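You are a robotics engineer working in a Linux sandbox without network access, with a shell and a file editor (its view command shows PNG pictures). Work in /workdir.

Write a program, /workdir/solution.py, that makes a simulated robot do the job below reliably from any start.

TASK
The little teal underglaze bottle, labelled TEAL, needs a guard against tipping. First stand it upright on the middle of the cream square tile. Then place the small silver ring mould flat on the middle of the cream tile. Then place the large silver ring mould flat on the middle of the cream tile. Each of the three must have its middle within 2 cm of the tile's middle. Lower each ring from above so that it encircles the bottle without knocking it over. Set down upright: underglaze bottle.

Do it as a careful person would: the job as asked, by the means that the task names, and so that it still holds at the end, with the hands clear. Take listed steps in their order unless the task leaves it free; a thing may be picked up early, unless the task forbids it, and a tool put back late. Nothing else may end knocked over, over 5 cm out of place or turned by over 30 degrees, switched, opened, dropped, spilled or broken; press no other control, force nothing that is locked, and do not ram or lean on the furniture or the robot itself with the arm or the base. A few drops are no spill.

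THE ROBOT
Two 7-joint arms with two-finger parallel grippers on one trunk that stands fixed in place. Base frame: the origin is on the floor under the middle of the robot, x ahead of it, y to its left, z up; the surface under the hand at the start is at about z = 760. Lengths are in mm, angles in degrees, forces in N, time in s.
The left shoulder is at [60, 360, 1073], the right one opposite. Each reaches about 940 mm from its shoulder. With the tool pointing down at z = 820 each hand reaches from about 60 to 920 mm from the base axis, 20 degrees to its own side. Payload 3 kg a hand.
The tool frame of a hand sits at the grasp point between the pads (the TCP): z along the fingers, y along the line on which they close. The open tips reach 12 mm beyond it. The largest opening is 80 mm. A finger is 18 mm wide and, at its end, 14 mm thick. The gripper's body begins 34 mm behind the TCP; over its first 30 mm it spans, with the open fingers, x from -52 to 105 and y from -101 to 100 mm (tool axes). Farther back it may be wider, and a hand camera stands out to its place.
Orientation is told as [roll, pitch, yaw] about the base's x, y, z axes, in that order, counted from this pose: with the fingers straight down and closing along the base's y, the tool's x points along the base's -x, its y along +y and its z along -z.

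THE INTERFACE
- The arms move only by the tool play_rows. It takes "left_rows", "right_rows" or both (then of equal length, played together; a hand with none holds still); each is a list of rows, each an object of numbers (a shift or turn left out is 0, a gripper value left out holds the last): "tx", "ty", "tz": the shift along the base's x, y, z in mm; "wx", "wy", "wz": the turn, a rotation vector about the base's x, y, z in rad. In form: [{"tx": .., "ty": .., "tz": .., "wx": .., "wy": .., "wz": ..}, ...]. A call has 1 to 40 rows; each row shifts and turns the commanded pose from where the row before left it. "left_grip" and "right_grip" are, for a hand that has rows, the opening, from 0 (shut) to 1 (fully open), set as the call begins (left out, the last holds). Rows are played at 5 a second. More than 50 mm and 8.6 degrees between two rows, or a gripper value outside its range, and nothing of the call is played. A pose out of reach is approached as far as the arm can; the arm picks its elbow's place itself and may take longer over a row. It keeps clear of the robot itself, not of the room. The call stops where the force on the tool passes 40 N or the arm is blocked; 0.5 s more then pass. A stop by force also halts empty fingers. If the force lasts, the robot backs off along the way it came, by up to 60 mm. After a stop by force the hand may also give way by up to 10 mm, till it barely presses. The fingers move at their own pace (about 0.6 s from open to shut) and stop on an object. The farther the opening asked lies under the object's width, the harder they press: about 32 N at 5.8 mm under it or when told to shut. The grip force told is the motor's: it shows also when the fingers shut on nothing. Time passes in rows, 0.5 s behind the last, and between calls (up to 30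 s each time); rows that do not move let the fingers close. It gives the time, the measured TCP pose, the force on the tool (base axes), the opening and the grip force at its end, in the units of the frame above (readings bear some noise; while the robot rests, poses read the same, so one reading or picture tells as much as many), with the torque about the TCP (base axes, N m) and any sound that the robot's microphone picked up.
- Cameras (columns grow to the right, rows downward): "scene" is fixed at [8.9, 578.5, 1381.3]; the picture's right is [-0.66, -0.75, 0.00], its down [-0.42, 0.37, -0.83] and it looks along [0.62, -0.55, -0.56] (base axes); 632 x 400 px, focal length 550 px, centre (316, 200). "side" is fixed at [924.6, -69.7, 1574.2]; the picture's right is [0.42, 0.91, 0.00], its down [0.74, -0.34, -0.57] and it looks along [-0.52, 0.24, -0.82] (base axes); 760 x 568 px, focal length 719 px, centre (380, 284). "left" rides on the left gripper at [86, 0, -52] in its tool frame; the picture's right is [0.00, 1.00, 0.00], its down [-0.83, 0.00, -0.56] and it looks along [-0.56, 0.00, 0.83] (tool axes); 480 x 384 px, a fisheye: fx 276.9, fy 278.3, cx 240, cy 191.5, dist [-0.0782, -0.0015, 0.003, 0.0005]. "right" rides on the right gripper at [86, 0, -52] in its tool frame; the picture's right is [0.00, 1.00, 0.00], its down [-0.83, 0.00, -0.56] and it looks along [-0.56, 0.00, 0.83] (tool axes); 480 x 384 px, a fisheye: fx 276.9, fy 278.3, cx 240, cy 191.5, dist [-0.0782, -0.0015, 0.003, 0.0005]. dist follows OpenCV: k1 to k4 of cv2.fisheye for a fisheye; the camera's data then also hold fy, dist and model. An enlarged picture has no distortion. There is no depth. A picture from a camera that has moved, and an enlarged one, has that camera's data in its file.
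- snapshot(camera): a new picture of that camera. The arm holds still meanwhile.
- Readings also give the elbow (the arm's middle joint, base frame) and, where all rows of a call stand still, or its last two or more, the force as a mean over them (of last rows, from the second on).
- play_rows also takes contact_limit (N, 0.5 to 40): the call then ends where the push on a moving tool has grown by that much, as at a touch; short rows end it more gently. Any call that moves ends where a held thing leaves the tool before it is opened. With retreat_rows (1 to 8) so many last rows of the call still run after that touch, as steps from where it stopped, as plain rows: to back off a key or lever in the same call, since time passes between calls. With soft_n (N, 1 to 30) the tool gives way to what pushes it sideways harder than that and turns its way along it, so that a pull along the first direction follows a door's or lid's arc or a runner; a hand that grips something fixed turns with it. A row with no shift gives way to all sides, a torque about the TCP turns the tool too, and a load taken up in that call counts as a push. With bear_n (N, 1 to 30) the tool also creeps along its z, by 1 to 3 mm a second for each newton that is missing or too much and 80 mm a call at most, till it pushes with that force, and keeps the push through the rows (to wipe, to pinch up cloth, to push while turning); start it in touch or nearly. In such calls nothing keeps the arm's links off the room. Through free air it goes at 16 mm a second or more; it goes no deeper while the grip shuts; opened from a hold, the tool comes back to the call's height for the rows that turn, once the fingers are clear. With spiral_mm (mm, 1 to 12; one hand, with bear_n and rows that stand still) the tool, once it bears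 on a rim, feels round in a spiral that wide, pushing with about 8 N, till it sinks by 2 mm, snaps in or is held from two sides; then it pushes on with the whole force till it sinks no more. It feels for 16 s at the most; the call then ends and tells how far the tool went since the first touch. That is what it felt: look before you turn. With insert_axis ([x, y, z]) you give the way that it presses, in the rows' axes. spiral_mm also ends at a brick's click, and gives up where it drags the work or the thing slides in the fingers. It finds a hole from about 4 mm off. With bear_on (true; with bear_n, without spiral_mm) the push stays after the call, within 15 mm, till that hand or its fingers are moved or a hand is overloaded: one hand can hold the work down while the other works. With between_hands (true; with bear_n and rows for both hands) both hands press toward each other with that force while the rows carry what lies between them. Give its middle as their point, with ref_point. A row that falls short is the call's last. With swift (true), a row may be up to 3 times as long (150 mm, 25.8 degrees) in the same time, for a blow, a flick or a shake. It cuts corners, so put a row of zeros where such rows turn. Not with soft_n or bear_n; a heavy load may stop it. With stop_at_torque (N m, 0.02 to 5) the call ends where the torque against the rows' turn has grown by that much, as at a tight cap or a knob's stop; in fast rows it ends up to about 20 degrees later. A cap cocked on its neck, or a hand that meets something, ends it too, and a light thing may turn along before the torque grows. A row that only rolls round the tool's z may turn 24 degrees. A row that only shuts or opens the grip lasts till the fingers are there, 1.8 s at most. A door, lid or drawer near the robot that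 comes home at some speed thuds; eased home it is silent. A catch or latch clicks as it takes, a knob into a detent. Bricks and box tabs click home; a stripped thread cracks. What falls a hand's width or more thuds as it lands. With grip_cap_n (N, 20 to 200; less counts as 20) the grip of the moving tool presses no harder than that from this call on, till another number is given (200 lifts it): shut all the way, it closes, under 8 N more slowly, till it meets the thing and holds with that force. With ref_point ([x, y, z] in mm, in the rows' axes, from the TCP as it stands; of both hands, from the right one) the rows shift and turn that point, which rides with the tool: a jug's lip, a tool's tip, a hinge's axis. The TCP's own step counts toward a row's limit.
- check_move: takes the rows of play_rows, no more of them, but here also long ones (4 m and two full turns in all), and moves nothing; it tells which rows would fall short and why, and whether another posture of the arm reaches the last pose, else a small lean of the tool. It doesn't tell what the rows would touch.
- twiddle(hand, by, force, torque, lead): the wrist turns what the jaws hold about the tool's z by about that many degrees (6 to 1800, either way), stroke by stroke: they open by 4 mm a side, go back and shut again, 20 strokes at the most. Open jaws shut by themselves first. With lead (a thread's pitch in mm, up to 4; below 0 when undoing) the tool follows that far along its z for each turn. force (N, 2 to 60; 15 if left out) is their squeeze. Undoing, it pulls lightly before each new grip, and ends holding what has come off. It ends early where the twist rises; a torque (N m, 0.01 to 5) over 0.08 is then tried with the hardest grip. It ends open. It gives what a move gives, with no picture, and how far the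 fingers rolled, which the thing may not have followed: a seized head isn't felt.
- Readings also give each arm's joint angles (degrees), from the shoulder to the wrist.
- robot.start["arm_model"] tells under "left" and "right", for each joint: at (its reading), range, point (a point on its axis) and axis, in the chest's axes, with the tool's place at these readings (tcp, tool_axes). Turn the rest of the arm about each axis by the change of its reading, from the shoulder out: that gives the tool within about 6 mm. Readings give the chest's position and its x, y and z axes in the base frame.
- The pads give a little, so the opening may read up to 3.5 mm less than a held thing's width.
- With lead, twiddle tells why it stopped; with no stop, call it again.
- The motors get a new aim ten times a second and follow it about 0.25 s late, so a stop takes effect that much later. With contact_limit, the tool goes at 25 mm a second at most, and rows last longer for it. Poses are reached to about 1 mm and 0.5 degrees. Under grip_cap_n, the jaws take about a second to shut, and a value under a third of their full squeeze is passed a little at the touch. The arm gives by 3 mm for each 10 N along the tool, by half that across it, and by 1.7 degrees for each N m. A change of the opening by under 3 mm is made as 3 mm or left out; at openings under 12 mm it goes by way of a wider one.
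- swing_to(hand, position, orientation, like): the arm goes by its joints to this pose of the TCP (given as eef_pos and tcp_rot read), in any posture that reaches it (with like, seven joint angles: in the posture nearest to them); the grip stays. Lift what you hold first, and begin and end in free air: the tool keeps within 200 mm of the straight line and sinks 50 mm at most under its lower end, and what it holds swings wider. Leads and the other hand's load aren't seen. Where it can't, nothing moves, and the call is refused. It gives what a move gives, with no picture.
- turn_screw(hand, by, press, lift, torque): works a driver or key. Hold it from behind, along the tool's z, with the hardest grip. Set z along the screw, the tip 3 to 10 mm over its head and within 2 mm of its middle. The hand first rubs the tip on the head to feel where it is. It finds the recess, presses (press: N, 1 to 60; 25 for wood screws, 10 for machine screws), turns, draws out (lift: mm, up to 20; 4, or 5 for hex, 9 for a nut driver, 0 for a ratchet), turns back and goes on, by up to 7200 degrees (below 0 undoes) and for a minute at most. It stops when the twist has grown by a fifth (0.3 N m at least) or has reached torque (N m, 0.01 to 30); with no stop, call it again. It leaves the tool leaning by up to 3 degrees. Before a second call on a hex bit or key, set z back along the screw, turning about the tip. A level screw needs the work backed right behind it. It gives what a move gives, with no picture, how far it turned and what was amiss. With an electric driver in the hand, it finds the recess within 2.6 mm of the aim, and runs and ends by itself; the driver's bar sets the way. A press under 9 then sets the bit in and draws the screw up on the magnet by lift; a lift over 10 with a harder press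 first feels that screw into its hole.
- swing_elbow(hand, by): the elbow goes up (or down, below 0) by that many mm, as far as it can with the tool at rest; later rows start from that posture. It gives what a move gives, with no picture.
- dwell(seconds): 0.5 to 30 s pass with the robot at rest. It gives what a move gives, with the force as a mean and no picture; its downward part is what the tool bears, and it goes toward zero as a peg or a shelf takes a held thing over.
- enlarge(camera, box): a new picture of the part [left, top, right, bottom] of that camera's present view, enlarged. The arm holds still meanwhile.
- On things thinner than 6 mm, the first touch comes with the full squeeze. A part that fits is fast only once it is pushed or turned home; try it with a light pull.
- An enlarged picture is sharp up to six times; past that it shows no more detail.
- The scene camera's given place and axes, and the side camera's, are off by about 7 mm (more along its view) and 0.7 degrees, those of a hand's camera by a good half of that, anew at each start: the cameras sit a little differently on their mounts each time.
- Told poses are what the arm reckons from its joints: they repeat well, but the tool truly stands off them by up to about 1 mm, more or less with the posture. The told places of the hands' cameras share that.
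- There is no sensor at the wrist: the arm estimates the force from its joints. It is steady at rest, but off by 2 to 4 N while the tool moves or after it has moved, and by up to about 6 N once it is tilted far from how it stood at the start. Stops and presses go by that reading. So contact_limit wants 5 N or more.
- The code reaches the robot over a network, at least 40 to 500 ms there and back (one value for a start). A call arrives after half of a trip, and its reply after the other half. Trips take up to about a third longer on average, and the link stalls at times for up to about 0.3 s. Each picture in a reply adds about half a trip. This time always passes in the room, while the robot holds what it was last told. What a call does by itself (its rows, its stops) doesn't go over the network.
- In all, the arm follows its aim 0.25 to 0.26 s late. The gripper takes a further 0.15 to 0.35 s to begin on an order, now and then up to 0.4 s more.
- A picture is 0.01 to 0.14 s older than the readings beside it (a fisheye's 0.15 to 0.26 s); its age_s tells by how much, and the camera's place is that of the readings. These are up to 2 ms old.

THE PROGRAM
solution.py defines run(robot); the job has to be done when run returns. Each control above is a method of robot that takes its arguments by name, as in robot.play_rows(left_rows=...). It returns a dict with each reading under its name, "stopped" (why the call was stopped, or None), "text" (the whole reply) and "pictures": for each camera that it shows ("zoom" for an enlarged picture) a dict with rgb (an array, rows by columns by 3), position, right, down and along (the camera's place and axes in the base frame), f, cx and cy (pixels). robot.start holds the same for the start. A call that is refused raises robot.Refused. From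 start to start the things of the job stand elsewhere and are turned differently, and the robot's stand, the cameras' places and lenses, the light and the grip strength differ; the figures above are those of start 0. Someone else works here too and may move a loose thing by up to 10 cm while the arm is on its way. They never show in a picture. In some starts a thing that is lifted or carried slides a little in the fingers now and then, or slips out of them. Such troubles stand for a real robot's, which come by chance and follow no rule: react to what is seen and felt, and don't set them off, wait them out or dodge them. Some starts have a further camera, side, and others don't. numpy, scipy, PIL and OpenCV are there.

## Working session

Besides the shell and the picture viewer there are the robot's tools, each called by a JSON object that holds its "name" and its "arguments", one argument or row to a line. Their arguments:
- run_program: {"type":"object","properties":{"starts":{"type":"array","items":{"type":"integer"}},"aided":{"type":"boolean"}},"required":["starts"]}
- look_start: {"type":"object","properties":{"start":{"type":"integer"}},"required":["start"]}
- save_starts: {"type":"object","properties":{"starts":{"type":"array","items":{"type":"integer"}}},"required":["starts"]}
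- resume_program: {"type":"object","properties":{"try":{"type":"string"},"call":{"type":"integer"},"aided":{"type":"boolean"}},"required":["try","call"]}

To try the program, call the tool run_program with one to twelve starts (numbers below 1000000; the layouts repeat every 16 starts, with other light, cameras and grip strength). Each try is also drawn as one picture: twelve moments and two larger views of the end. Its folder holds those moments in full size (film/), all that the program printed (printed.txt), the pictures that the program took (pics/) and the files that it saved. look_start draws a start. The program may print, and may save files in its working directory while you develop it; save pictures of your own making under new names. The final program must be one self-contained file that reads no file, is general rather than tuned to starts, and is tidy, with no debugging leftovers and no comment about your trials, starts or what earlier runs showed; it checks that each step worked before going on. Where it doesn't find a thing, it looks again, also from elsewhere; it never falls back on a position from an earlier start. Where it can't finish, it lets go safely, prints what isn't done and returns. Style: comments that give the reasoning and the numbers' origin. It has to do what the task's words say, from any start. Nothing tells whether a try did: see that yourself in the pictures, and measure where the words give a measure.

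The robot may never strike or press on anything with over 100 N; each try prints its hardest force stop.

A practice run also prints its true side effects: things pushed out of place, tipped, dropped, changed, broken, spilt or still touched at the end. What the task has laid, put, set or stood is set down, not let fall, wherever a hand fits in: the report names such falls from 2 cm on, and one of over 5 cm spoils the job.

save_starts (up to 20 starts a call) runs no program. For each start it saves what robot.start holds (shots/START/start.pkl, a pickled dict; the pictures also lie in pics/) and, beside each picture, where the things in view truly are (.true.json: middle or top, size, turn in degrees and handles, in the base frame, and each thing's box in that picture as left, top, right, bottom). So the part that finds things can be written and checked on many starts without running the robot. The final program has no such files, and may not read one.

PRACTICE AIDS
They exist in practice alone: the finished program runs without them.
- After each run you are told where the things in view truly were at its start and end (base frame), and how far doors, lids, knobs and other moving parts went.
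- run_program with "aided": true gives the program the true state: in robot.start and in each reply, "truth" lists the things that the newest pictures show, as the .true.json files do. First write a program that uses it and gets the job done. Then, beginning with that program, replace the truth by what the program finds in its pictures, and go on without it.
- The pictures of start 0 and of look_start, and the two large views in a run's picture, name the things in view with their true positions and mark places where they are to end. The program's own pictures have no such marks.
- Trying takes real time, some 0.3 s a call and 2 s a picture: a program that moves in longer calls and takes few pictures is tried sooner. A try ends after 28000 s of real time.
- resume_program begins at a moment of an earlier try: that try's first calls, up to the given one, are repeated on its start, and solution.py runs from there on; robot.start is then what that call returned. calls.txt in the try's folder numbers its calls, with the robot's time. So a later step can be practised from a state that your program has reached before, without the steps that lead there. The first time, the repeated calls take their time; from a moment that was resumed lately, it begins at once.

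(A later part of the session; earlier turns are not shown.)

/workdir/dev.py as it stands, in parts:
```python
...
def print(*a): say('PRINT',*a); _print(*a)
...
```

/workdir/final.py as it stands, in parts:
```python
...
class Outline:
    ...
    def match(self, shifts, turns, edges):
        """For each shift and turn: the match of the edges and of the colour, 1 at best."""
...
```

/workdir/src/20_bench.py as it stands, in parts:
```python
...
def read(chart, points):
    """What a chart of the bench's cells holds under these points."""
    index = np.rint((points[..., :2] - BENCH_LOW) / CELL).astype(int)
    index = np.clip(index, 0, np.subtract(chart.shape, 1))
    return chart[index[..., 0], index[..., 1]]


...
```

{"name": "run_program", "arguments": {
  "starts": [82,83,84,85,86,87,88,89],
  "aided": true
}}

```text
start 82: the program ran to its end; ended at 286 s after 149 calls; force stops 0; side effects: none; picture: runs/024_start82/film.png
truly, at the start (base frame, mm): underglaze bottle middle [650.0, 170.0, 798.0], turned 180.0 degrees; bisque tile face top [602.0, 34.0, 769.0], turned -39.0 degrees; small ring mould middle [669.0, -238.0, 776.0], turned 169.0 degrees; bisque tile middle [602.0, 34.0, 764.0], turned -35.0 degrees; large ring mould middle [676.0, 281.0, 776.0], turned -9.0 degrees; bottle cap middle [650.0, 170.0, 829.0], turned 180.0 degrees; calliper leg middle [629.0, -297.0, 766.0], turned to 0.0 degrees (shut 0.0, open 60.0); calliper wing nut middle [555.0, -320.0, 774.0], turned to 0.0 degrees (shut 0.0, open 180.0); wooden callipers middle [643.0, -338.0, 769.0], turned 180.0 degrees; lid middle [950.0, -310.0, 1047.0], turned -100.0 degrees; wine glass middle [820.0, -410.0, 857.0], turned 180.0 degrees; unfired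 clay bowl middle [920.0, -100.0, 787.0], turned 180.0 degrees; stirring stick middle [879.0, 320.0, 853.0], turned -177.0 degrees; glaze brush middle [871.0, 330.0, 854.0], turned -174.0 degrees; white wine bottle middle [950.0, -310.0, 908.0], turned -100.0 degrees; brush beaker middle [900.0, 330.0, 808.0], turned 180.0 degrees
truly, at the end (base frame, mm): underglaze bottle middle [604.0, 30.0, 807.0], turned 167.0 degrees; bisque tile face top [602.0, 34.0, 769.0], turned -39.0 degrees; small ring mould middle [605.0, 30.0, 785.0], turned -116.0 degrees; bisque tile middle [602.0, 34.0, 764.0], turned -35.0 degrees; large ring mould middle [603.0, 29.0, 785.0], turned -33.0 degrees; rubber stamp middle [610.0, -500.0, 795.0], turned -90.0 degrees; calliper wing nut middle [555.0, -320.0, 774.0], turned to 0.0 degrees (shut 0.0, open 180.0); wooden callipers middle [643.0, -338.0, 769.0], turned 180.0 degrees; calliper leg middle [629.0, -297.0, 766.0], turned to 0.0 degrees (shut 0.0, open 60.0); wine glass middle [820.0, -410.0, 857.0], turned 180.0 degrees; ink pad lid middle [595.0, -630.0, 777.0], turned to -0.0 degrees (shut 0.0, open 150.0); glaze jar lid middle [880.0, 470.0, 844.0], turned -90.0 degrees; stirring stick middle [879.0, 320.0, 853.0], turned -177.0 degrees; glaze brush middle [871.0, 330.0, 854.0], turned -174.0 degrees; lid middle [950.0, -310.0, 1047.0], turned -100.0 degrees
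truly, parts that move: calliper leg turns from 0 (shut) to 60 (open) degrees: 0 at the start, 0 to 0 on the way, 0 at the end; calliper wing nut turns from 0 (shut) to 180 (open) degrees: 0 at the start, 0 to 0 on the way, 0 at the end; banding wheel top turns from 0 (shut) to 360 (open) degrees: 0 at the start, 0 to 0 on the way, 0 at the end; ink pad lid turns from 0 (shut) to 150 (open) degrees: -0 at the start, -0 to -0 on the way, -0 at the end
Done: the bottle stands on the tile inside both rings.

start 83: the program ran to its end; ended at 289 s after 150 calls; force stops 0; side effects: none; picture: runs/024_start83/film.png
truly, at the start (base frame, mm): underglaze bottle middle [600.0, 70.0, 798.0], turned 180.0 degrees; bisque tile face top [596.0, -62.0, 769.0], turned 133.0 degrees; small ring mould middle [622.0, -303.0, 776.0], turned -73.0 degrees; bisque tile middle [596.0, -62.0, 764.0], turned 137.0 degrees; large ring mould middle [626.0, 287.0, 776.0], turned -100.0 degrees; stirring stick middle [829.0, 220.0, 853.0], turned -177.0 degrees; glaze brush middle [821.0, 230.0, 854.0], turned -174.0 degrees; bottle cap middle [600.0, 70.0, 829.0], turned 180.0 degrees; glaze jar lid middle [830.0, 370.0, 844.0], turned -90.0 degrees; glaze jar middle [830.0, 370.0, 804.0], turned -90.0 degrees; brush beaker middle [850.0, 230.0, 808.0], turned -180.0 degrees; calliper leg middle [579.0, -397.0, 766.0], turned to 0.0 degrees (shut 0.0, open 60.0); calliper wing nut middle [505.0, -420.0, 774.0], turned to 0.0 degrees (shut 0.0, open 180.0); lid middle [900.0, -410.0, 1047.0], turned -100.0 degrees; wooden callipers middle [593.0, -438.0, 769.0], turned -180.0 degrees; wine glass middle [770.0, -510.0, 857.0], turned -180.0 degrees
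truly, at the end (base frame, mm): underglaze bottle middle [589.0, -63.0, 807.0], turned 168.0 degrees; bisque tile face top [596.0, -62.0, 769.0], turned 133.0 degrees; small ring mould middle [591.0, -63.0, 785.0], turned -36.0 degrees; bisque tile middle [596.0, -62.0, 764.0], turned 137.0 degrees; large ring mould middle [590.0, -63.0, 785.0], turned -133.0 degrees; calliper wing nut middle [505.0, -420.0, 774.0], turned to 0.0 degrees (shut 0.0, open 180.0); calliper leg middle [579.0, -397.0, 766.0], turned to 0.0 degrees (shut 0.0, open 60.0); wooden callipers middle [593.0, -438.0, 769.0], turned -180.0 degrees; wine glass middle [770.0, -510.0, 857.0], turned -180.0 degrees; rubber stamp middle [560.0, -600.0, 795.0], turned -90.0 degrees; lid middle [900.0, -410.0, 1047.0], turned -100.0 degrees; glaze jar lid middle [830.0, 370.0, 844.0], turned -90.0 degrees; glaze jar middle [830.0, 370.0, 804.0], turned -90.0 degrees; ink pad lid middle [545.0, -730.0, 777.0], turned to -0.0 degrees (shut 0.0, open 150.0); ink pad middle [550.0, -730.0, 767.0], turned -180.0 degrees; white wine bottle middle [900.0, -410.0, 908.0], turned -100.0 degrees
truly, parts that move: calliper leg turns from 0 (shut) to 60 (open) degrees: 0 at the start, 0 to 0 on the way, 0 at the end; calliper wing nut turns from 0 (shut) to 180 (open) degrees: 0 at the start, 0 to 0 on the way, 0 at the end; banding wheel top turns from 0 (shut) to 360 (open) degrees: 0 at the start, 0 to 0 on the way, 0 at the end; ink pad lid turns from 0 (shut) to 150 (open) degrees: -0 at the start, -0 to -0 on the way, -0 at the end
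Done: the bottle stands on the tile inside both rings.

start 84: the program ran to its end; ended at 277 s after 149 calls; force stops 0; side effects: none; picture: runs/024_start84/film.png
truly, at the start (base frame, mm): underglaze bottle middle [650.0, 120.0, 798.0], turned 180.0 degrees; bisque tile face top [656.0, 2.0, 769.0], turned -135.0 degrees; small ring mould middle [569.0, -238.0, 776.0], turned -110.0 degrees; bisque tile middle [656.0, 2.0, 764.0], turned -131.0 degrees; large ring mould middle [558.0, 200.0, 776.0], turned 70.0 degrees; bottle cap middle [650.0, 120.0, 829.0], turned 180.0 degrees; calliper wing nut middle [555.0, -370.0, 774.0], turned to 0.0 degrees (shut 0.0, open 180.0); calliper leg middle [629.0, -347.0, 766.0], turned to 0.0 degrees (shut 0.0, open 60.0); wooden callipers middle [643.0, -388.0, 769.0], turned 180.0 degrees; stirring stick middle [879.0, 270.0, 853.0], turned -177.0 degrees; glaze brush middle [871.0, 280.0, 854.0], turned -174.0 degrees; brush beaker middle [900.0, 280.0, 808.0], turned 180.0 degrees
truly, at the end (base frame, mm): underglaze bottle middle [655.0, 3.0, 807.0], turned 171.0 degrees; bisque tile face top [656.0, 2.0, 769.0], turned -135.0 degrees; small ring mould middle [656.0, 3.0, 785.0], turned -92.0 degrees; bisque tile middle [656.0, 2.0, 764.0], turned -131.0 degrees; large ring mould middle [655.0, 4.0, 785.0], turned 57.0 degrees; calliper wing nut middle [555.0, -370.0, 774.0], turned to 0.0 degrees (shut 0.0, open 180.0); rubber stamp middle [610.0, -550.0, 795.0], turned -90.0 degrees; wooden callipers middle [643.0, -388.0, 769.0], turned 180.0 degrees; calliper leg middle [629.0, -347.0, 766.0], turned to 0.0 degrees (shut 0.0, open 60.0); wine glass middle [820.0, -460.0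, 857.0], turned 180.0 degrees; ink pad lid middle [595.0, -680.0, 777.0], turned to -0.0 degrees (shut 0.0, open 150.0); ink pad middle [600.0, -680.0, 767.0], turned 180.0 degrees; glaze jar lid middle [880.0, 420.0, 844.0], turned -90.0 degrees; lid middle [950.0, -360.0, 1047.0], turned -100.0 degrees
truly, parts that move: calliper wing nut turns from 0 (shut) to 180 (open) degrees: 0 at the start, 0 to 0 on the way, 0 at the end; calliper leg turns from 0 (shut) to 60 (open) degrees: 0 at the start, 0 to 0 on the way, 0 at the end; ink pad lid turns from 0 (shut) to 150 (open) degrees: -0 at the start, -0 to -0 on the way, -0 at the end; banding wheel top turns from 0 (shut) to 360 (open) degrees: 0 at the start, 0 to 0 on the way, 0 at the end
Done: the bottle stands on the tile inside both rings.

start 85: the program ran to its end; ended at 335 s after 150 calls; force stops 0; side effects: none; picture: runs/024_start85/film.png
truly, at the start (base frame, mm): underglaze bottle middle [650.0, 120.0, 798.0], turned 180.0 degrees; bisque tile face top [611.0, -146.0, 769.0], turned 54.0 degrees; small ring mould middle [776.0, -129.0, 776.0], turned 22.0 degrees; bisque tile middle [611.0, -146.0, 764.0], turned 58.0 degrees; large ring mould middle [765.0, 102.0, 776.0], turned -103.0 degrees; bottle cap middle [650.0, 120.0, 829.0], turned 180.0 degrees; calliper wing nut middle [555.0, -370.0, 774.0], turned to 0.0 degrees (shut 0.0, open 180.0); calliper leg middle [629.0, -347.0, 766.0], turned to 0.0 degrees (shut 0.0, open 60.0); stirring stick middle [879.0, 270.0, 853.0], turned -177.0 degrees; wooden callipers middle [643.0, -388.0, 769.0], turned 180.0 degrees; glaze brush middle [871.0, 280.0, 854.0], turned -174.0 degrees; banding wheel top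 middle [910.0, 60.0, 817.0], turned to 0.0 degrees (shut 0.0, open 360.0); brush beaker middle [900.0, 280.0, 808.0], turned 180.0 degrees; banding wheel middle [910.0, 60.0, 781.0], turned 180.0 degrees; rubber stamp middle [610.0, -550.0, 795.0], turned -90.0 degrees; glaze jar lid middle [880.0, 420.0, 844.0], turned -90.0 degrees
truly, at the end (base frame, mm): underglaze bottle middle [611.0, -147.0, 807.0], turned 159.0 degrees; bisque tile face top [611.0, -146.0, 769.0], turned 54.0 degrees; small ring mould middle [611.0, -147.0, 785.0], turned 25.0 degrees; bisque tile middle [611.0, -146.0, 764.0], turned 58.0 degrees; large ring mould middle [610.0, -146.0, 785.0], turned -121.0 degrees; calliper wing nut middle [555.0, -370.0, 774.0], turned to 0.0 degrees (shut 0.0, open 180.0); rubber stamp middle [610.0, -550.0, 795.0], turned -90.0 degrees; wooden callipers middle [643.0, -388.0, 769.0], turned 180.0 degrees; calliper leg middle [629.0, -347.0, 766.0], turned to 0.0 degrees (shut 0.0, open 60.0); wine glass middle [820.0, -460.0, 857.0], turned 180.0 degrees; bottle cap middle [611.0, -147.0, 838.0], turned 159.0 degrees; ink pad lid middle [595.0, -680.0, 777.0], turned to -0.0 degrees (shut 0.0, open 150.0); ink pad middle [600.0, -680.0, 767.0], turned 180.0 degrees; glaze jar lid middle [880.0, 420.0, 844.0], turned -90.0 degrees; lid middle [950.0, -360.0, 1047.0], turned -100.0 degrees
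truly, parts that move: calliper wing nut turns from 0 (shut) to 180 (open) degrees: 0 at the start, 0 to 0 on the way, 0 at the end; calliper leg turns from 0 (shut) to 60 (open) degrees: 0 at the start, 0 to 0 on the way, 0 at the end; banding wheel top turns from 0 (shut) to 360 (open) degrees: 0 at the start, 0 to 0 on the way, 0 at the end; ink pad lid turns from 0 (shut) to 150 (open) degrees: -0 at the start, -0 to -0 on the way, -0 at the end
Done: the bottle stands on the tile inside both rings.

start 86: the program ran to its end; ended at 388 s after 179 calls; force stops 0; side effects: none; picture: runs/024_start86/film.png
truly, at the start (base frame, mm): underglaze bottle middle [650.0, 20.0, 798.0], turned 180.0 degrees; bisque tile face top [646.0, -116.0, 769.0], turned -52.0 degrees; small ring mould middle [556.0, -389.0, 776.0], turned 57.0 degrees; bisque tile middle [646.0, -116.0, 764.0], turned -48.0 degrees; large ring mould middle [564.0, 108.0, 776.0], turned -27.0 degrees; bottle cap middle [650.0, 20.0, 829.0], turned 180.0 degrees; calliper leg middle [629.0, -447.0, 766.0], turned to 0.0 degrees (shut 0.0, open 60.0); calliper wing nut middle [555.0, -470.0, 774.0], turned to 0.0 degrees (shut 0.0, open 180.0); stirring stick middle [879.0, 170.0, 853.0], turned -177.0 degrees; glaze brush middle [871.0, 180.0, 854.0], turned -174.0 degrees; wooden callipers middle [643.0, -488.0, 769.0], turned 180.0 degrees; glaze jar lid middle [880.0, 320.0, 844.0], turned -90.0 degrees; brush beaker middle [900.0, 180.0, 808.0], turned 180.0 degrees; wine glass middle [820.0, -560.0, 857.0], turned 180.0 degrees; glaze jar middle [880.0, 320.0, 804.0], turned -90.0 degrees; banding wheel top middle [910.0, -40.0, 817.0], turned to 0.0 degrees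 (shut 0.0, open 360.0)
truly, at the end (base frame, mm): underglaze bottle middle [644.0, -117.0, 807.0], turned 170.0 degrees; bisque tile face top [646.0, -116.0, 769.0], turned -52.0 degrees; small ring mould middle [644.0, -116.0, 785.0], turned 32.0 degrees; bisque tile middle [646.0, -116.0, 764.0], turned -48.0 degrees; large ring mould middle [642.0, -115.0, 785.0], turned -48.0 degrees; calliper wing nut middle [555.0, -470.0, 774.0], turned to 0.0 degrees (shut 0.0, open 180.0); calliper leg middle [629.0, -447.0, 766.0], turned to 0.0 degrees (shut 0.0, open 60.0); wooden callipers middle [643.0, -488.0, 769.0], turned 180.0 degrees; rubber stamp middle [610.0, -650.0, 795.0], turned -90.0 degrees; wine glass middle [820.0, -560.0, 857.0], turned 180.0 degrees; bottle cap middle [644.0, -117.0, 838.0], turned 170.0 degrees; lid middle [950.0, -460.0, 1047.0], turned -100.0 degrees; glaze jar lid middle [880.0, 320.0, 844.0], turned -90.0 degrees
truly, parts that move: calliper leg turns from 0 (shut) to 60 (open) degrees: 0 at the start, 0 to 0 on the way, 0 at the end; calliper wing nut turns from 0 (shut) to 180 (open) degrees: 0 at the start, 0 to 0 on the way, 0 at the end; banding wheel top turns from 0 (shut) to 360 (open) degrees: 0 at the start, 0 to 0 on the way, 0 at the end; ink pad lid turns from 0 (shut) to 150 (open) degrees: -0 at the start, -0 to -0 on the way, -0 at the end
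Looking again: the right arm stopped: stopped in row 31 (right hand): the held thing left the tool; the commanded pose is now the measured one.
Done: the bottle stands on the tile inside both rings.

start 87: the program ran to its end; ended at 337 s after 150 calls; force stops 0; side effects: none; picture: runs/024_start87/film.png
truly, at the start (base frame, mm): underglaze bottle middle [650.0, 20.0, 798.0], turned 180.0 degrees; bisque tile face top [579.0, -256.0, 769.0], turned -13.0 degrees; small ring mould middle [795.0, -178.0, 776.0], turned -130.0 degrees; bisque tile middle [579.0, -256.0, 764.0], turned -9.0 degrees; large ring mould middle [747.0, 104.0, 776.0], turned -91.0 degrees; bottle cap middle [650.0, 20.0, 829.0], turned 180.0 degrees; calliper leg middle [629.0, -447.0, 766.0], turned to 0.0 degrees (shut 0.0, open 60.0); calliper wing nut middle [555.0, -470.0, 774.0], turned to 0.0 degrees (shut 0.0, open 180.0); wooden callipers middle [643.0, -488.0, 769.0], turned 180.0 degrees; stirring stick middle [879.0, 170.0, 853.0], turned -177.0 degrees; glaze brush middle [871.0, 180.0, 854.0], turned -174.0 degrees; wine glass middle [820.0, -560.0, 857.0], turned 180.0 degrees; glaze jar lid middle [880.0, 320.0, 844.0], turned -90.0 degrees; brush beaker middle [900.0, 180.0, 808.0], turned 180.0 degrees; lid middle [950.0, -460.0, 1047.0], turned -100.0 degrees; unfired clay bowl middle [920.0, -250.0, 787.0], turned 180.0 degrees
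truly, at the end (base frame, mm): underglaze bottle middle [578.0, -256.0, 807.0], turned 159.0 degrees; bisque tile face top [579.0, -256.0, 769.0], turned -13.0 degrees; small ring mould middle [577.0, -256.0, 785.0], turned -131.0 degrees; bisque tile middle [579.0, -256.0, 764.0], turned -9.0 degrees; large ring mould middle [577.0, -255.0, 785.0], turned -118.0 degrees; bottle cap middle [578.0, -256.0, 838.0], turned 159.0 degrees; calliper wing nut middle [555.0, -470.0, 774.0], turned to 0.0 degrees (shut 0.0, open 180.0); calliper leg middle [629.0, -447.0, 766.0], turned to 0.0 degrees (shut 0.0, open 60.0); wooden callipers middle [643.0, -488.0, 769.0], turned 180.0 degrees; rubber stamp middle [610.0, -650.0, 795.0], turned -90.0 degrees; wine glass middle [820.0, -560.0, 857.0], turned 180.0 degrees; lid middle [950.0, -460.0, 1047.0], turned -100.0 degrees; glaze jar lid middle [880.0, 320.0, 844.0], turned -90.0 degrees
truly, parts that move: calliper leg turns from 0 (shut) to 60 (open) degrees: 0 at the start, 0 to 0 on the way, 0 at the end; calliper wing nut turns from 0 (shut) to 180 (open) degrees: 0 at the start, 0 to 0 on the way, 0 at the end; banding wheel top turns from 0 (shut) to 360 (open) degrees: 0 at the start, 0 to 0 on the way, 0 at the end
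Done: the bottle stands on the tile inside both rings.

start 88: the program ran to its end; ended at 565 s after 242 calls; force stops 0; side effects: none; picture: runs/024_start88/film.png
truly, at the start (base frame, mm): underglaze bottle middle [650.0, 70.0, 798.0], turned 180.0 degrees; bisque tile face top [572.0, -257.0, 769.0], turned -71.0 degrees; small ring mould middle [555.0, -103.0, 776.0], turned -101.0 degrees; bisque tile middle [572.0, -257.0, 764.0], turned -67.0 degrees; large ring mould middle [553.0, 129.0, 776.0], turned 155.0 degrees; bottle cap middle [650.0, 70.0, 829.0], turned 180.0 degrees; calliper wing nut middle [555.0, -420.0, 774.0], turned to 0.0 degrees (shut 0.0, open 180.0); stirring stick middle [879.0, 220.0, 853.0], turned -177.0 degrees; glaze brush middle [871.0, 230.0, 854.0], turned -174.0 degrees; calliper leg middle [629.0, -397.0, 766.0], turned to 0.0 degrees (shut 0.0, open 60.0); wooden callipers middle [643.0, -438.0, 769.0], turned 180.0 degrees; brush beaker middle [900.0, 230.0, 808.0], turned 180.0 degrees; glaze jar lid middle [880.0, 370.0, 844.0], turned -90.0 degrees; banding wheel top middle [910.0, 10.0, 817.0], turned to 0.0 degrees (shut 0.0, open 360.0); glaze jar middle [880.0, 370.0, 804.0], turned -90.0 degrees; rubber stamp middle [610.0, -600.0, 795.0], turned -90.0 degrees
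truly, at the end (base frame, mm): underglaze bottle middle [571.0, -260.0, 807.0], turned 140.0 degrees; bisque tile face top [572.0, -257.0, 769.0], turned -71.0 degrees; small ring mould middle [571.0, -261.0, 785.0], turned -117.0 degrees; bisque tile middle [572.0, -257.0, 764.0], turned -67.0 degrees; large ring mould middle [571.0, -260.0, 785.0], turned 121.0 degrees; bottle cap middle [571.0, -260.0, 838.0], turned 140.0 degrees; calliper wing nut middle [555.0, -420.0, 774.0], turned to 0.0 degrees (shut 0.0, open 180.0); calliper leg middle [629.0, -397.0, 766.0], turned to 0.0 degrees (shut 0.0, open 60.0); wooden callipers middle [643.0, -438.0, 769.0], turned 180.0 degrees; rubber stamp middle [610.0, -600.0, 795.0], turned -90.0 degrees; wine glass middle [820.0, -510.0, 857.0], turned 180.0 degrees; lid middle [950.0, -410.0, 1047.0], turned -100.0 degrees; glaze jar lid middle [880.0, 370.0, 844.0], turned -90.0 degrees; ink pad lid middle [595.0, -730.0, 777.0], turned to -0.0 degrees (shut 0.0, open 150.0); ink pad middle [600.0, -730.0, 767.0], turned 180.0 degrees
truly, parts that move: calliper wing nut turns from 0 (shut) to 180 (open) degrees: 0 at the start, 0 to 0 on the way, 0 at the end; calliper leg turns from 0 (shut) to 60 (open) degrees: 0 at the start, 0 to 0 on the way, 0 at the end; banding wheel top turns from 0 (shut) to 360 (open) degrees: 0 at the start, 0 to 0 on the way, 0 at the end; ink pad lid turns from 0 (shut) to 150 (open) degrees: -0 at the start, -0 to -0 on the way, -0 at the end
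Done: the bottle stands on the tile inside both rings.

start 89: the program ran to its end; ended at 431 s after 219 calls; force stops 0; side effects: none; picture: runs/024_start89/film.png
truly, at the start (base frame, mm): underglaze bottle middle [700.0, 120.0, 798.0], turned 180.0 degrees; bisque tile face top [687.0, -72.0, 769.0], turned 178.0 degrees; small ring mould middle [809.0, -171.0, 776.0], turned -178.0 degrees; bisque tile middle [687.0, -72.0, 764.0], turned -178.0 degrees; large ring mould middle [666.0, 202.0, 776.0], turned 131.0 degrees; calliper wing nut middle [605.0, -370.0, 774.0], turned to 0.0 degrees (shut 0.0, open 180.0); calliper leg middle [679.0, -347.0, 766.0], turned to 0.0 degrees (shut 0.0, open 60.0); bottle cap middle [700.0, 120.0, 829.0], turned 180.0 degrees; wooden callipers middle [693.0, -388.0, 769.0], turned 180.0 degrees; rubber stamp middle [660.0, -550.0, 795.0], turned -90.0 degrees
truly, at the end (base frame, mm): underglaze bottle middle [687.0, -73.0, 807.0], turned 122.0 degrees; bisque tile face top [687.0, -72.0, 769.0], turned 178.0 degrees; small ring mould middle [687.0, -72.0, 785.0], turned -172.0 degrees; bisque tile middle [687.0, -72.0, 764.0], turned -178.0 degrees; large ring mould middle [686.0, -73.0, 785.0], turned 98.0 degrees; calliper wing nut middle [605.0, -370.0, 774.0], turned to 0.0 degrees (shut 0.0, open 180.0); rubber stamp middle [660.0, -550.0, 795.0], turned -90.0 degrees; wooden callipers middle [693.0, -388.0, 769.0], turned 180.0 degrees; calliper leg middle [679.0, -347.0, 766.0], turned to 0.0 degrees (shut 0.0, open 60.0); wine glass middle [870.0, -460.0, 857.0], turned 180.0 degrees; ink pad lid middle [645.0, -680.0, 777.0], turned to -0.0 degrees (shut 0.0, open 150.0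); ink pad middle [650.0, -680.0, 767.0], turned 180.0 degrees
truly, parts that move: calliper wing nut turns from 0 (shut) to 180 (open) degrees: 0 at the start, 0 to 0 on the way, 0 at the end; calliper leg turns from 0 (shut) to 60 (open) degrees: 0 at the start, 0 to 0 on the way, 0 at the end; ink pad lid turns from 0 (shut) to 150 (open) degrees: -0 at the start, -0 to -0 on the way, -0 at the end; banding wheel top turns from 0 (shut) to 360 (open) degrees: 0 at the start, 0 to 0 on the way, 0 at the end
Looking again: the left arm stopped: stopped in row 16 (left hand): the held thing left the tool; the commanded pose is now the measured one.
Looking again: the left arm stopped: stopped in row 7 (left hand): the held thing left the tool; the commanded pose is now the measured one.
Done: the bottle stands on the tile inside both rings.
```

```bash
cd /workdir && python3 summ.py 024 20; cat runs/024_start83/full.txt | cut -c1-200; echo; cat runs/024_start82/full.txt | cut -c1-200 | head -22
```

```text
== runs/024_start82 3 moves PRINT Done: the 

== runs/024_start83 3 moves PRINT Done: the 

== runs/024_start84 3 moves PRINT Done: the 

== runs/024_start85 3 moves PRINT Done: the 

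== runs/024_start86 4 moves PRINT Done: the 
   stop: row 31 (right hand): the held thing left the tool; the commanded pose 
PRINT Looking again: the right arm stopped: stopped in row 31 (right hand): the held thing left the tool; the commanded pose is now the measured one.
== runs/024_start87 3 moves PRINT Done: the 

== runs/024_start88 6 moves PRINT Done: the 
339s c151 #52 survey t[572,-258,760]d[0,-1,0] 0.64/0.6 | b[572,-260,769]d[1,0,0] 0.72/0.7 | l[572,-261,769]d[1,0,0] 0.80/0.2 | s[581,-261,769]d[10,0,0] 0.53/0.9 open ['s']
move large ring right 1 -29 -18 cost 0.2 l[670,-110,760]d[99,151,-9] 0.00/0.0
== runs/024_start89 5 moves PRINT Done: the 
   stop: row 16 (left hand): the held thing left the tool; the commanded pose i
PRINT Looking again: the left arm stopped: stopped in row 16 (left hand): the held thing left the tool; the commanded pose is now the measured one.
   stop: row 7 (left hand): the held thing left the tool; the commanded pose is
PRINT Looking again: the left arm stopped: stopped in row 7 (left hand): the held thing left the tool; the commanded pose is now the measured one.
mount left [ 0.4 -0.8 -1.5]
mount right [-2.8  1.8 11.3]
58s c36 #13 survey t[597,-59,760]d[1,3,0] 0.63/1.0 | b[602,71,760]d[2,1,0] 0.53/0.7 | l[626,290,760]d[0,3,0] 0.56/1.0 | s[622,-303,760]d[0,0,0] 0.61/1.0 open ['b', 's', 'l']
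move teal bottle left 1 12 2 cost 0.0 None
   #14 look_closely b[600,70,760]d[0,0,0] 0.60/0.8
   #15 pick b[600,70,760]d[0,0,0] 0.72/1.0
   #15 hold b[600,70,760]d[0,-1,0] 0.72/1.0 in [5,0,-46] w 33.6 F [-1,-1,-1]
   #16 hold b[599,71,777]d[-1,0,-1] 0.74/0.0 in [5,0,-46] w 33.6 F [-2,-2,-2]
   carry [20,20,20,43,43,43,43,43,43,43,43,43,43,43,43] max 43 bow 0
   #17 hold b[599,-58,800]d[3,0,-1]T4 0.75/0.0 in [7,1,-48] w 33.2 F [-2,-1,-2]
   #17 aim_at_goal t[594,-62,760]d[-2,0,0] 0.82/1.0
   stop: row 7 (left hand): touch; the commanded pose now lies on the row's lin
   lowered gap -1.2 b[594,-63,768]d[2,1,-2]T4 0.00/0.0
   #18 look_closely t[596,-61,760]d[0,1,0] 0.63/1.0
   #18 look_closely b[589,-63,769]d[0,0,0] 0.60/0.8
129s c74 #26 survey t[596,-61,760]d[0,1,0] 0.63/1.0 | b[589,-63,769]d[0,0,0] 0.60/0.8 | l[628,289,760]d[2,2,0] 0.57/1.0 | s[623,-303,760]d[1,0,0] 0.61/1.0 open ['s', 'l']
move small ring right 1 -44 -11 cost 1.3 None
   #27 look_closely s[622,-303,760]d[0,0,0] 0.78/1.0
   #28 pick s[622,-303,760]d[0,0,0] 0.80/1.0
   #28 hold s[622,-303,760]d[0,0,0] 0.80/1.0 in [5,-1,-27] w 49.0 F [0,-2,-2]
   #29 hold s[622,-303,779]d[0,0,1] 0.71/1.0 in [5,0,-26] w 49.0 F [1,-3,-3]
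   carry [18,17,17,17,17,17,17,57,57,57,107,119,119,119,119] max 119 bow 60
   #30 hold s[590,-62,880]t2d[0,0,1]T2 0.72/1.0 in [6,0,-27] w 49.0 F [1,-1,-3]
   #30 aim_at_goal b[590,-63,769]d[1,0,0] 0.62/0.0
   stop: row 23 (right hand): touch; the commanded pose now lies on the row's l
   lowered gap 0.8 s[590,-63,771]t2d[1,0,1]T2 0.00/0.0
   #31 look_closely t[597,-62,760]d[1,0,0] 0.67/1.0
   #31 look_closely b[589,-64,769]d[0,-1,0] 0.67/0.9
   #31 look_closely s[591,-64,769]d[0,-1,0] 0.76/0.5
208s c112 #39 survey t[597,-62,760]d[1,0,0] 0.67/1.0 | b[589,-64,769]d[0,-1,0] 0.67/0.9 | l[626,290,760]d[0,3,0] 0.59/1.0 | s[591,-64,769]d[0,-1,0] 0.76/0.5 open ['l']
move large ring left 1 33 1 cost 0.0 None
   #40 look_closely l[625,287,760]d[-1,0,0] 0.85/0.9
   #41 pick l[626,287,760]d[0,0,0] 0.78/1.0
   #41 hold l[626,287,760]d[0,-1,0] 0.78/1.0 in [5,0,-28] w 67.2 F [-1,-1,-1]
   #42 hold l[626,287,778]d[0,0,0] 0.73/1.0 in [5,0,-28] w 67.2 F [-1,-1,-1]
   carry [19,19,19,19,19,19,19,19,19,42,121,121,121] max 121 bow -60
   #43 hold l[590,-63,881]d[-1,1,0] 0.73/1.0 in [5,0,-28] w 67.2 F [0,0,-1]
   #43 aim_at_goal b[588,-63,769]d[-1,0,0] 0.88/0.0
   #43 aim_at_goal s[591,-63,769]d[0,0,0] 0.69/0.1
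   stop: row 23 (left hand): touch; the commanded pose now lies on the row's li
   lowered gap -0.5 l[589,-64,769]d[-1,1,0] 0.00/0.0
   #44 look_closely t[596,-62,760]d[0,0,0] 0.63/0.7
   #44 look_closely b[589,-63,769]d[0,0,0] 0.65/1.0
   #44 look_closely s[591,-63,769]d[0,0,0] 0.79/0.3
   #44 look_closely l[590,-63,769]d[0,0,0] 0.80/0.3
289s c150 #52 survey t[596,-62,760]d[0,0,0] 0.63/0.7 | b[589,-63,769]d[0,0,0] 0.65/1.0 | l[590,-63,769]d[0,0,0] 0.80/0.3 | s[591,-63,769]d[0,0,0] 0.79/0.3 open []
PRINT Done: the bottle stands on the tile inside both rings.

mount left [-2.5  2.5  3.7]
mount right [-1.5 -1.4 -5.8]
57s c36 #13 survey t[604,33,760]d[2,-1,0] 0.55/1.0 | b[651,169,760]d[1,-1,0] 0.58/0.7 | l[678,282,760]d[2,1,0] 0.53/1.0 | s[671,-240,760]d[2,-2,0] 0.57/1.0 open ['b', 's', 'l']
move teal bottle left 1 22 9 cost 0.0 None
   #14 look_closely b[651,169,760]d[1,-1,0] 0.54/0.8
   #15 pick b[650,170,760]d[0,0,0] 0.70/1.0
   #15 hold b[650,170,760]d[0,1,0] 0.70/1.0 in [5,1,-45] w 34.1 F [1,-1,1]
   #16 hold b[650,169,778]d[0,0,0] 0.76/0.0 in [5,0,-45] w 34.1 F [-1,1,-3]
   carry [18,18,18,18,18,18,18,41,41,41,41,41,41,41,41,41,41] max 41 bow 30
   #17 hold b[604,33,801]d[0,0,0] 0.77/0.0 in [5,1,-46] w 34.1 F [0,0,-1]
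   #17 aim_at_goal t[605,30,760]d[3,-4,0] 0.69/0.9
   stop: row 7 (left hand): touch; the commanded pose now lies on the row's lin
   lowered gap -0.3 b[604,30,769]d[0,0,0] 0.00/0.0
   #18 look_closely t[603,33,760]d[1,-1,0] 0.62/0.9
   #18 look_closely b[605,30,769]d[1,0,0] 0.62/0.8
127s c74 #26 survey t[603,33,760]d[1,-1,0] 0.62/0.9 | b[605,30,769]d[1,0,0] 0.62/0.8 | l[676,279,760]d[0,-2,0] 0.54/1.0 | s[671,-240,760]d[2,-2,0] 0.56/1.0 open ['s', 'l']
move small ring right 1 -79 -4 cost 4.9 None
   #27 look_closely s[669,-240,760]d[0,-2,0] 0.80/1.0
   #28 pick s[669,-239,760]d[0,-1,0] 0.80/1.0
   #28 hold s[669,-239,760]d[-1,-1,0] 0.80/1.0 in [5,-1,-27] w 48.5 F [-1,0,1]
   #29 hold s[670,-238,810]d[0,0,0] 0.75/1.0 in [5,0,-27] w 48.5 F [0,-1,0]
   carry [50,18,18,18,18,25,59,71,81,90,100,120,120,120,120] max 120 bow 0
```

```bash
cd /workdir && sed -n '30,80p' runs/024_start88/full.txt | cut -c1-200; echo; cat runs/024_start89/full.txt | cut -c1-200 | grep -v look_closely | head -50; grep -B4 -A3 "left the tool" runs/024_start86/full.txt | cut -c1-200
```

```text
244s c113 #39 survey t[572,-258,760]d[0,-1,0] 0.67/1.0 | b[572,-260,769]d[1,0,0] 0.68/0.8 | l[554,130,760]d[1,1,0] 0.59/1.0 | s[571,-260,769]d[0,1,0] 0.75/0.3 open ['l']
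move large ring right 1 5 -29 cost 0.0 None
   #40 look_closely l[554,129,760]d[1,0,0] 0.75/0.9
   #41 pick l[553,128,760]d[0,-1,0] 0.78/1.0
   #41 hold l[553,128,760]d[0,0,0] 0.78/1.0 in [4,0,-27] w 69.3 F [-2,-2,1]
   #42 hold l[553,128,778]d[0,0,0] 0.73/1.0 in [5,-1,-27] w 69.3 F [-2,-1,-2]
   carry [18,18,18,18,18,18,18,18,18,43,90,107,120,120] max 120 bow 90
   #43 hold l[572,-259,881]d[0,0,0] 0.75/1.0 in [4,0,-27] w 69.3 F [-1,-1,0]
   #43 aim_at_goal b[572,-260,769]d[1,0,0] 0.86/0.0
   #43 aim_at_goal s[572,-261,769]d[1,0,0] 0.72/0.0
   stop: row 23 (right hand): touch; the commanded pose now lies on the row's l
   lowered gap -0.4 l[571,-260,769]d[0,1,0] 0.00/0.0
   #44 look_closely t[572,-258,760]d[0,-1,0] 0.64/0.6
   #44 look_closely b[572,-260,769]d[1,0,0] 0.72/0.7
   #44 look_closely s[572,-261,769]d[1,0,0] 0.75/0.2
   #44 look_closely l[572,-261,769]d[1,0,0] 0.80/0.2
339s c151 #52 survey t[572,-258,760]d[0,-1,0] 0.64/0.6 | b[572,-260,769]d[1,0,0] 0.72/0.7 | l[572,-261,769]d[1,0,0] 0.80/0.2 | s[581,-261,769]d[10,0,0] 0.53/0.9 open ['s']
move large ring right 1 -29 -18 cost 0.2 l[670,-110,760]d[99,151,-9] 0.00/0.0
   #53 look_closely l[572,-261,769]d[1,0,0] 0.78/0.3
   #54 pick l[571,-261,769]d[0,0,0] 0.80/0.1
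   #54 hold l[571,-261,769]d[-1,0,0] 0.80/0.1 in [5,0,-27] w 69.3 F [-1,-2,2]
   #55 hold l[571,-260,880]d[0,0,0] 0.76/1.0 in [5,0,-27] w 69.3 F [-1,-2,-2]
   carry [121,121,120,120,120,120,120,120,100,93,90,90,90,90,90,90,43,18,18] max 121 bow -30
   stop: row 5 (right hand): touch; the commanded pose now lies on the row's li
   lowered gap -0.1 l[671,-109,760]d[0,0,0] 0.00/0.0
428s c185 #63 survey t[572,-258,760]d[0,-1,0] 0.64/0.6 | b[572,-260,769]d[1,0,0] 0.72/0.7 | l[672,-106,760]d[2,3,0] 0.57/1.0 | s[573,-260,769]d[2,1,0] 0.69/0.9 open ['s', 'l']
move small ring right 1 -29 -29 cost 0.0 None
   #64 look_closely s[571,-261,769]d[0,0,0] 0.74/0.3
478s c205 #72 survey t[572,-258,760]d[0,-1,0] 0.64/0.6 | b[572,-260,769]d[1,0,0] 0.72/0.7 | l[672,-106,760]d[2,3,0] 0.56/0.9 | s[571,-261,769]d[0,0,0] 0.74/0.3 open ['l']
move large ring right 1 -17 -29 cost 0.0 None
   #73 look_closely l[671,-109,760]d[1,0,0] 0.81/1.0
   #74 pick l[670,-109,760]d[0,0,0] 0.81/1.0
   #74 hold l[670,-109,760]d[0,0,0] 0.81/1.0 in [6,0,-27] w 69.3 F [-1,-2,0]
   #75 hold l[670,-109,778]d[0,0,0] 0.74/1.0 in [5,0,-27] w 69.3 F [-2,-2,-2]
   carry [18,18,43,90,90,90,90,90,90,93,100,120,120,120,120,120,120,120,120] max 120 bow 30
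   #76 hold l[571,-259,880]d[0,0,0] 0.77/1.0 in [5,0,-27] w 69.3 F [0,-1,0]
   #76 aim_at_goal b[572,-260,769]d[1,0,0] 0.83/0.0
   #76 aim_at_goal s[572,-261,769]d[1,0,0] 0.71/0.0
   stop: row 23 (right hand): touch; the commanded pose now lies on the row's l
   lowered gap -0.2 l[572,-260,769]d[1,0,0] 0.00/0.0
   #77 look_closely t[572,-258,760]d[0,-1,0] 0.66/0.7
   #77 look_closely b[572,-260,769]d[1,0,0] 0.69/0.7
   #77 look_closely s[572,-261,769]d[1,0,0] 0.74/0.2
   #77 look_closely l[572,-260,769]d[1,0,0] 0.78/0.3
564s c242 #85 survey t[572,-258,760]d[0,-1,0] 0.66/0.7 | b[572,-260,769]d[1,0,0] 0.69/0.7 | l[572,-260,769]d[1,0,0] 0.78/0.3 | s[572,-261,769]d[1,0,0] 0.74/0.2 open []
PRINT Done: the bottle stands on the tile inside both rings.

mount left [-1.1 -3.6 -0.8]
mount right [-0.2  1.1  0.4]
57s c36 #13 survey t[689,-71,760]d[2,1,0] 0.62/1.0 | b[701,121,760]d[1,1,0] 0.46/0.7 | l[667,201,760]d[1,-1,0] 0.57/1.0 | s[813,-171,760]d[4,0,0] 0.68/1.0 open ['b', 's', 'l']
move teal bottle left 1 65 6 cost 3.7 None
   #15 pick b[699,119,760]d[-1,-1,0] 0.65/0.0
   #15 hold b[699,119,760]d[-1,-1,0] 0.65/0.0 in [4,1,-45] w 34.1 F [1,0,-5]
   #16 hold b[699,118,777]d[-1,-1,-1] 0.89/0.0 in [5,1,-47] w 34.1 F [2,1,-7]
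   carry [20,20,20,20,20,20,20,20,20,43,43,43,43,43,43,43] max 43 bow 0
   #17 hold b[690,-70,801]d[-1,0,-2]T1 0.77/0.0 in [6,1,-47] w 34.1 F [0,2,-5]
   #17 aim_at_goal t[686,-72,760]d[-1,0,0] 0.73/1.0
   stop: row 1 (left hand): touch; the commanded pose now lies on the row's lin
   lowered gap -1.8 b[687,-73,767]d[0,0,-2]T1 0.00/0.0
130s c75 #26 survey t[687,-72,760]d[0,0,0] 0.69/1.0 | b[688,-74,769]d[1,-1,0] 0.64/0.7 | l[667,201,760]d[1,-1,0] 0.59/1.0 | s[813,-172,760]d[4,-1,0] 0.69/1.0 open ['s', 'l']
move small ring right -1 44 50 cost 2.6 None
   #28 pick s[808,-172,760]d[-1,-1,0] 0.77/1.0
   #28 hold s[808,-172,760]d[-1,-1,0] 0.77/1.0 in [5,1,-27] w 48.0 F [1,0,5]
   #29 hold s[808,-173,778]d[-1,-2,0] 0.70/1.0 in [5,0,-26] w 48.0 F [1,-2,3]
   carry [18,57,57,57,57,57,107,107,107,119,119,119,119,119,119,119] max 119 bow 30
   #30 hold s[688,-74,880]d[-2,-2,0] 0.72/1.0 in [5,0,-27] w 48.0 F [2,0,3]
   #30 aim_at_goal b[686,-74,769]d[-1,-1,0] 0.65/0.0
   stop: row 23 (right hand): touch; the commanded pose now lies on the row's l
   lowered gap 0.6 s[686,-74,770]d[-1,-2,1] 0.00/0.0
220s c117 #39 survey t[684,-73,760]d[-3,-1,0] 0.68/1.0 | b[686,-74,769]d[-1,-1,0] 0.70/0.9 | l[666,202,760]d[0,0,0] 0.60/1.0 | s[686,-73,769]d[-1,-1,0] 0.72/0.7 open ['l']
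move large ring left 1 25 5 cost 0.2 None
   #41 pick l[666,201,760]d[0,-1,0] 0.74/1.0
   #41 hold l[666,201,760]d[0,0,0] 0.74/1.0 in [5,0,-26] w 67.3 F [0,2,-5]
   #42 hold l[666,201,778]d[0,0,0] 0.66/1.0 in [5,0,-27] w 67.3 F [0,2,-6]
   carry [18,18,18,18,18,18,43,90,90,107,120,120,120,120,120] max 120 bow 0
   stop: row 16 (left hand): the held thing left the tool; the commanded pose i
PRINT Looking again: the left arm stopped: stopped in row 16 (left hand): the held thing left the tool; the commanded pose is now the measured one.
283s c148 #50 survey t[684,-73,760]d[-3,-1,0] 0.68/1.0 | b[686,-74,769]d[-1,-1,0] 0.70/0.9 | l[677,105,760]d[3,-2,0] 0.55/1.0 | s[686,-73,769]d[-1,-1,0] 0.72/0.7 open ['l']
move large ring left 1 18 5 cost 0.2 None
   #52 pick l[674,106,760]d[0,-1,0] 0.74/1.0
   #52 hold l[674,106,760]d[0,-1,0] 0.74/1.0 in [4,0,-28] w 67.3 F [-1,2,-4]
   #53 hold l[674,106,777]d[0,-1,-1] 0.69/1.0 in [5,0,-28] w 67.3 F [-1,1,-5]
   carry [20,20,20,20,20,57,57,57,60,93,107,121,121,121,121,121,121,121,122,122] max 122 bow -30
   stop: row 7 (left hand): the held thing left the tool; the commanded pose is
PRINT Looking again: the left arm stopped: stopped in row 7 (left hand): the held thing left the tool; the commanded pose is now the measured one.
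351s c182 #61 survey t[684,-73,760]d[-3,-1,0] 0.68/1.0 | b[686,-74,769]d[-1,-1,0] 0.70/0.9 | l[667,95,760]d[1,-1,0] 0.54/1.0 | s[686,-73,769]d[-1,-1,0] 0.72/0.7 open ['l']
move large ring right 1 -3 -15 cost 0.2 None
   #63 pick l[666,95,760]d[0,-1,0] 0.76/1.0
   #63 hold l[666,95,760]d[0,-1,0] 0.76/1.0 in [5,0,-28] w 69.1 F [1,1,4]
   #64 hold l[666,95,778]d[0,-1,0] 0.78/1.0 in [5,0,-27] w 69.1 F [2,0,3]
   carry [18,18,18,18,18,28,28,60,107,107,120,120,120,120,120,120,120,120,120] max 120 bow 0
   #65 hold l[687,-74,881]d[-1,-1,1]T1 0.77/1.0 in [6,0,-27] w 68.5 F [2,2,4]
   #65 aim_at_goal b[687,-74,769]d[0,-1,0] 0.86/0.0
   #65 aim_at_goal s[684,-73,769]d[-3,-1,0] 0.67/0.7
   stop: row 23 (right hand): touch; the commanded pose now lies on the row's l
   lowered gap -0.1 l[685,-73,769]d[-1,0,0] 0.00/0.0
430s c219 #74 survey t[687,-73,760]d[0,-1,0] 0.70/0.7 | b[687,-74,769]d[0,-1,0] 0.70/1.0 | l[687,-73,769]d[1,0,0] 0.77/0.5 | s[687,-73,769]d[0,-1,0] 0.78/0.5 open []
   #28 pick s[556,-390,760]d[0,-1,0] 0.79/1.0
   #28 hold s[556,-390,760]d[0,-1,0] 0.79/1.0 in [5,0,-27] w 48.5 F [0,1,-1]
   #29 hold s[557,-389,778]d[1,0,0] 0.72/1.0 in [5,0,-27] w 48.5 F [0,3,-1]
   carry [18,18,18,18,18,18,18,59,71,81,81,90,109,120,120,120] max 120 bow -90
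   stop: row 31 (right hand): the held thing left the tool; the commanded pose 
PRINT Looking again: the right arm stopped: stopped in row 31 (right hand): the held thing left the tool; the commanded pose is now the measured one.
210s c104 #37 survey t[646,-116,760]d[0,0,0] 0.67/1.0 | b[645,-116,769]d[1,1,0] 0.60/0.9 | l[564,106,760]d[0,-2,0] 0.56/1.0 | s[798,-264,760]d[1,-1,0] 0.69/1.0 open ['s', 'l']
move small ring right 1 -18 -17 cost 0.5 None
   #38 look_closely s[796,-263,760]d[-1,0,0] 0.60/1.0
```

```bash
cd /workdir && python3 - <<'E'
import glob,re,os,collections
import numpy as np
W=collections.defaultdict(list); S=[]
for d in sorted(glob.glob('runs/0*')):
    f=d+'/full.txt'
    if not os.path.exists(f): continue
    T=open(f).read(); L=T.splitlines(); hand=None; first=True
    for i,l in enumerate(L):
        m=re.match(r'move (.*?) (left|right) (-?1)',l)
        if m: kind,hand,post=m.groups(); first=True
        m=re.search(r'hold .* w (\S+)',l)
        if m and first and hand: W[kind,hand].append(float(m.group(1))); w=m.group(1); first=False
        if 'stop:' in l and 'left the tool' in l: S.append((d[5:],kind,hand,post,w,l[9:16],L[i-1][:90]))
for k,v in sorted(W.items()): print(k,len(v),np.percentile(v,[0,25,50,75,100]).round(1))
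for s in S: print(s)
E
grep -l "left the tool" runs/*/printed.txt; cat runs/024_start89/calls.txt | sed -n '118,135p' | cut -c1-260
```

```text
('large ring', 'left') 63 [67.  67.5 68.  68.8 69.2]
('large ring', 'right') 32 [67.2 67.9 69.  69.2 69.5]
('small ring', 'left') 11 [48.4 48.6 48.6 48.8 49.1]
('small ring', 'right') 83 [47.6 48.2 48.6 49.  49.3]
('teal bottle', 'left') 55 [33.4 33.6 33.7 33.8 34.6]
('teal bottle', 'right') 40 [33.3 33.8 34.2 34.3 34.6]
('013_start18', 'large ring', 'left', '1', '67.5', 'row 14 ', '   #44 hold l[676,282,777]d[1,0,-1] 0.69/1.0 in [6,0,-27] w 67.5 F [0,0,0]')
('013_start25', 'small ring', 'right', '-1', '48.3', 'row 6 (', '   #28 hold s[809,-170,778]d[1,1,0] 0.70/1.0 in [5,1,-28] w 48.3 F [0,-1,0]')
('014_start33', 'small ring', 'right', '1', '49.3', 'row 12 ', '   #26 hold s[632,-187,778]d[0,1,0] 0.72/1.0 in [5,0,-42] w 48.6 F [0,3,-7]')
('014_start33', 'large ring', 'left', '1', '68.2', 'row 11 ', '   #46 hold l[719,232,778]d[-1,1,0] 0.70/1.0 in [6,0,-27] w 68.2 F [0,-1,0]')
('015_start50', 'large ring', 'left', '1', '68.2', 'row 14 ', '   #36 hold l[676,282,779]d[0,1,1] 0.70/1.0 in [5,0,-26] w 67.9 F [0,-2,-5]')
('015_start55', 'large ring', 'left', '1', '68.2', 'row 17 ', '   #36 hold l[748,103,777]d[1,0,0] 0.69/1.0 in [5,-1,-28] w 68.2 F [-4,-2,-1]')
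('015_start55', 'large ring', 'right', '1', '69.1', 'row 13 ', '   #45 hold l[712,26,776]d[0,-1,-2] 0.77/1.0 in [6,0,-28] w 69.1 F [0,-1,0]')
('015_start56', 'large ring', 'right', '1', '68.0', 'row 18 ', '   #35 hold l[553,128,760]d[0,-1,0] 0.73/1.0 in [5,0,-28] w 68.0 F [-1,1,1]')
('016_start44', 'large ring', 'left', '1', '69.0', 'row 12 ', '   carry [18,18,18,18,18,18,18,18,18,18,18,18,18,18] max 18 bow 0')
('018_start64', 'large ring', 'left', '1', '69.1', 'row 6 (', '   #53 hold l[668,185,813]t90y125d[0,0,1]T90 0.68/0.7 in [2,0,-30] w 67.0 F [-1,-1,-1]')
('019_start71', 'teal bottle', 'right', '1', '34.2', 'row 1 (', '   #26 hold b[707,-123,748]t65y-180d[5,1,-13]T90 0.57/0.0 in [48,-2,-55] w 24.6 F [1,-1,7]')
('019_start71', 'large ring', 'left', '1', '67.8', 'row 26 ', '   carry [19,19,19,19,19,19,19,19,67,76,76,107,107,107] max 107 bow 0')
('024_start86', 'small ring', 'right', '1', '48.5', 'row 31 ', '   carry [18,18,18,18,18,18,18,59,71,81,81,90,109,120,120,120] max 120 bow -90')
('024_start89', 'large ring', 'left', '1', '67.3', 'row 16 ', '   carry [18,18,18,18,18,18,43,90,90,107,120,120,120,120,120] max 120 bow 0')
('024_start89', 'large ring', 'left', '1', '67.3', 'row 7 (', '   carry [20,20,20,20,20,57,57,57,60,93,107,121,121,121,121,121,121,121,122,122] max 122 b')
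runs/013_start18/printed.txt
runs/013_start25/printed.txt
runs/014_start33/printed.txt
runs/015_start50/printed.txt
runs/015_start55/printed.txt
runs/015_start56/printed.txt
runs/016_start44/printed.txt
runs/018_start64/printed.txt
runs/019_start71/printed.txt
runs/021_start106/printed.txt
runs/021_start108/printed.txt
runs/024_start86/printed.txt
runs/024_start89/printed.txt
118 233.5 s play_rows
119 233.6 s enlarge
120 236.5 s play_rows
121 236.7 s enlarge
122 238.2 s play_rows
123 240.5 s play_rows
124 242.3 s play_rows
125 243.5 s play_rows
126 243.7 s enlarge
127 247.6 s play_rows
128 249.2 s play_rows
129 251.4 s play_rows
130 253.0 s play_rows
131 257.1 s play_rows
132 257.9 s play_rows
133 260.7 s play_rows
134 260.8 s snapshot
135 263.7 s play_rows
```

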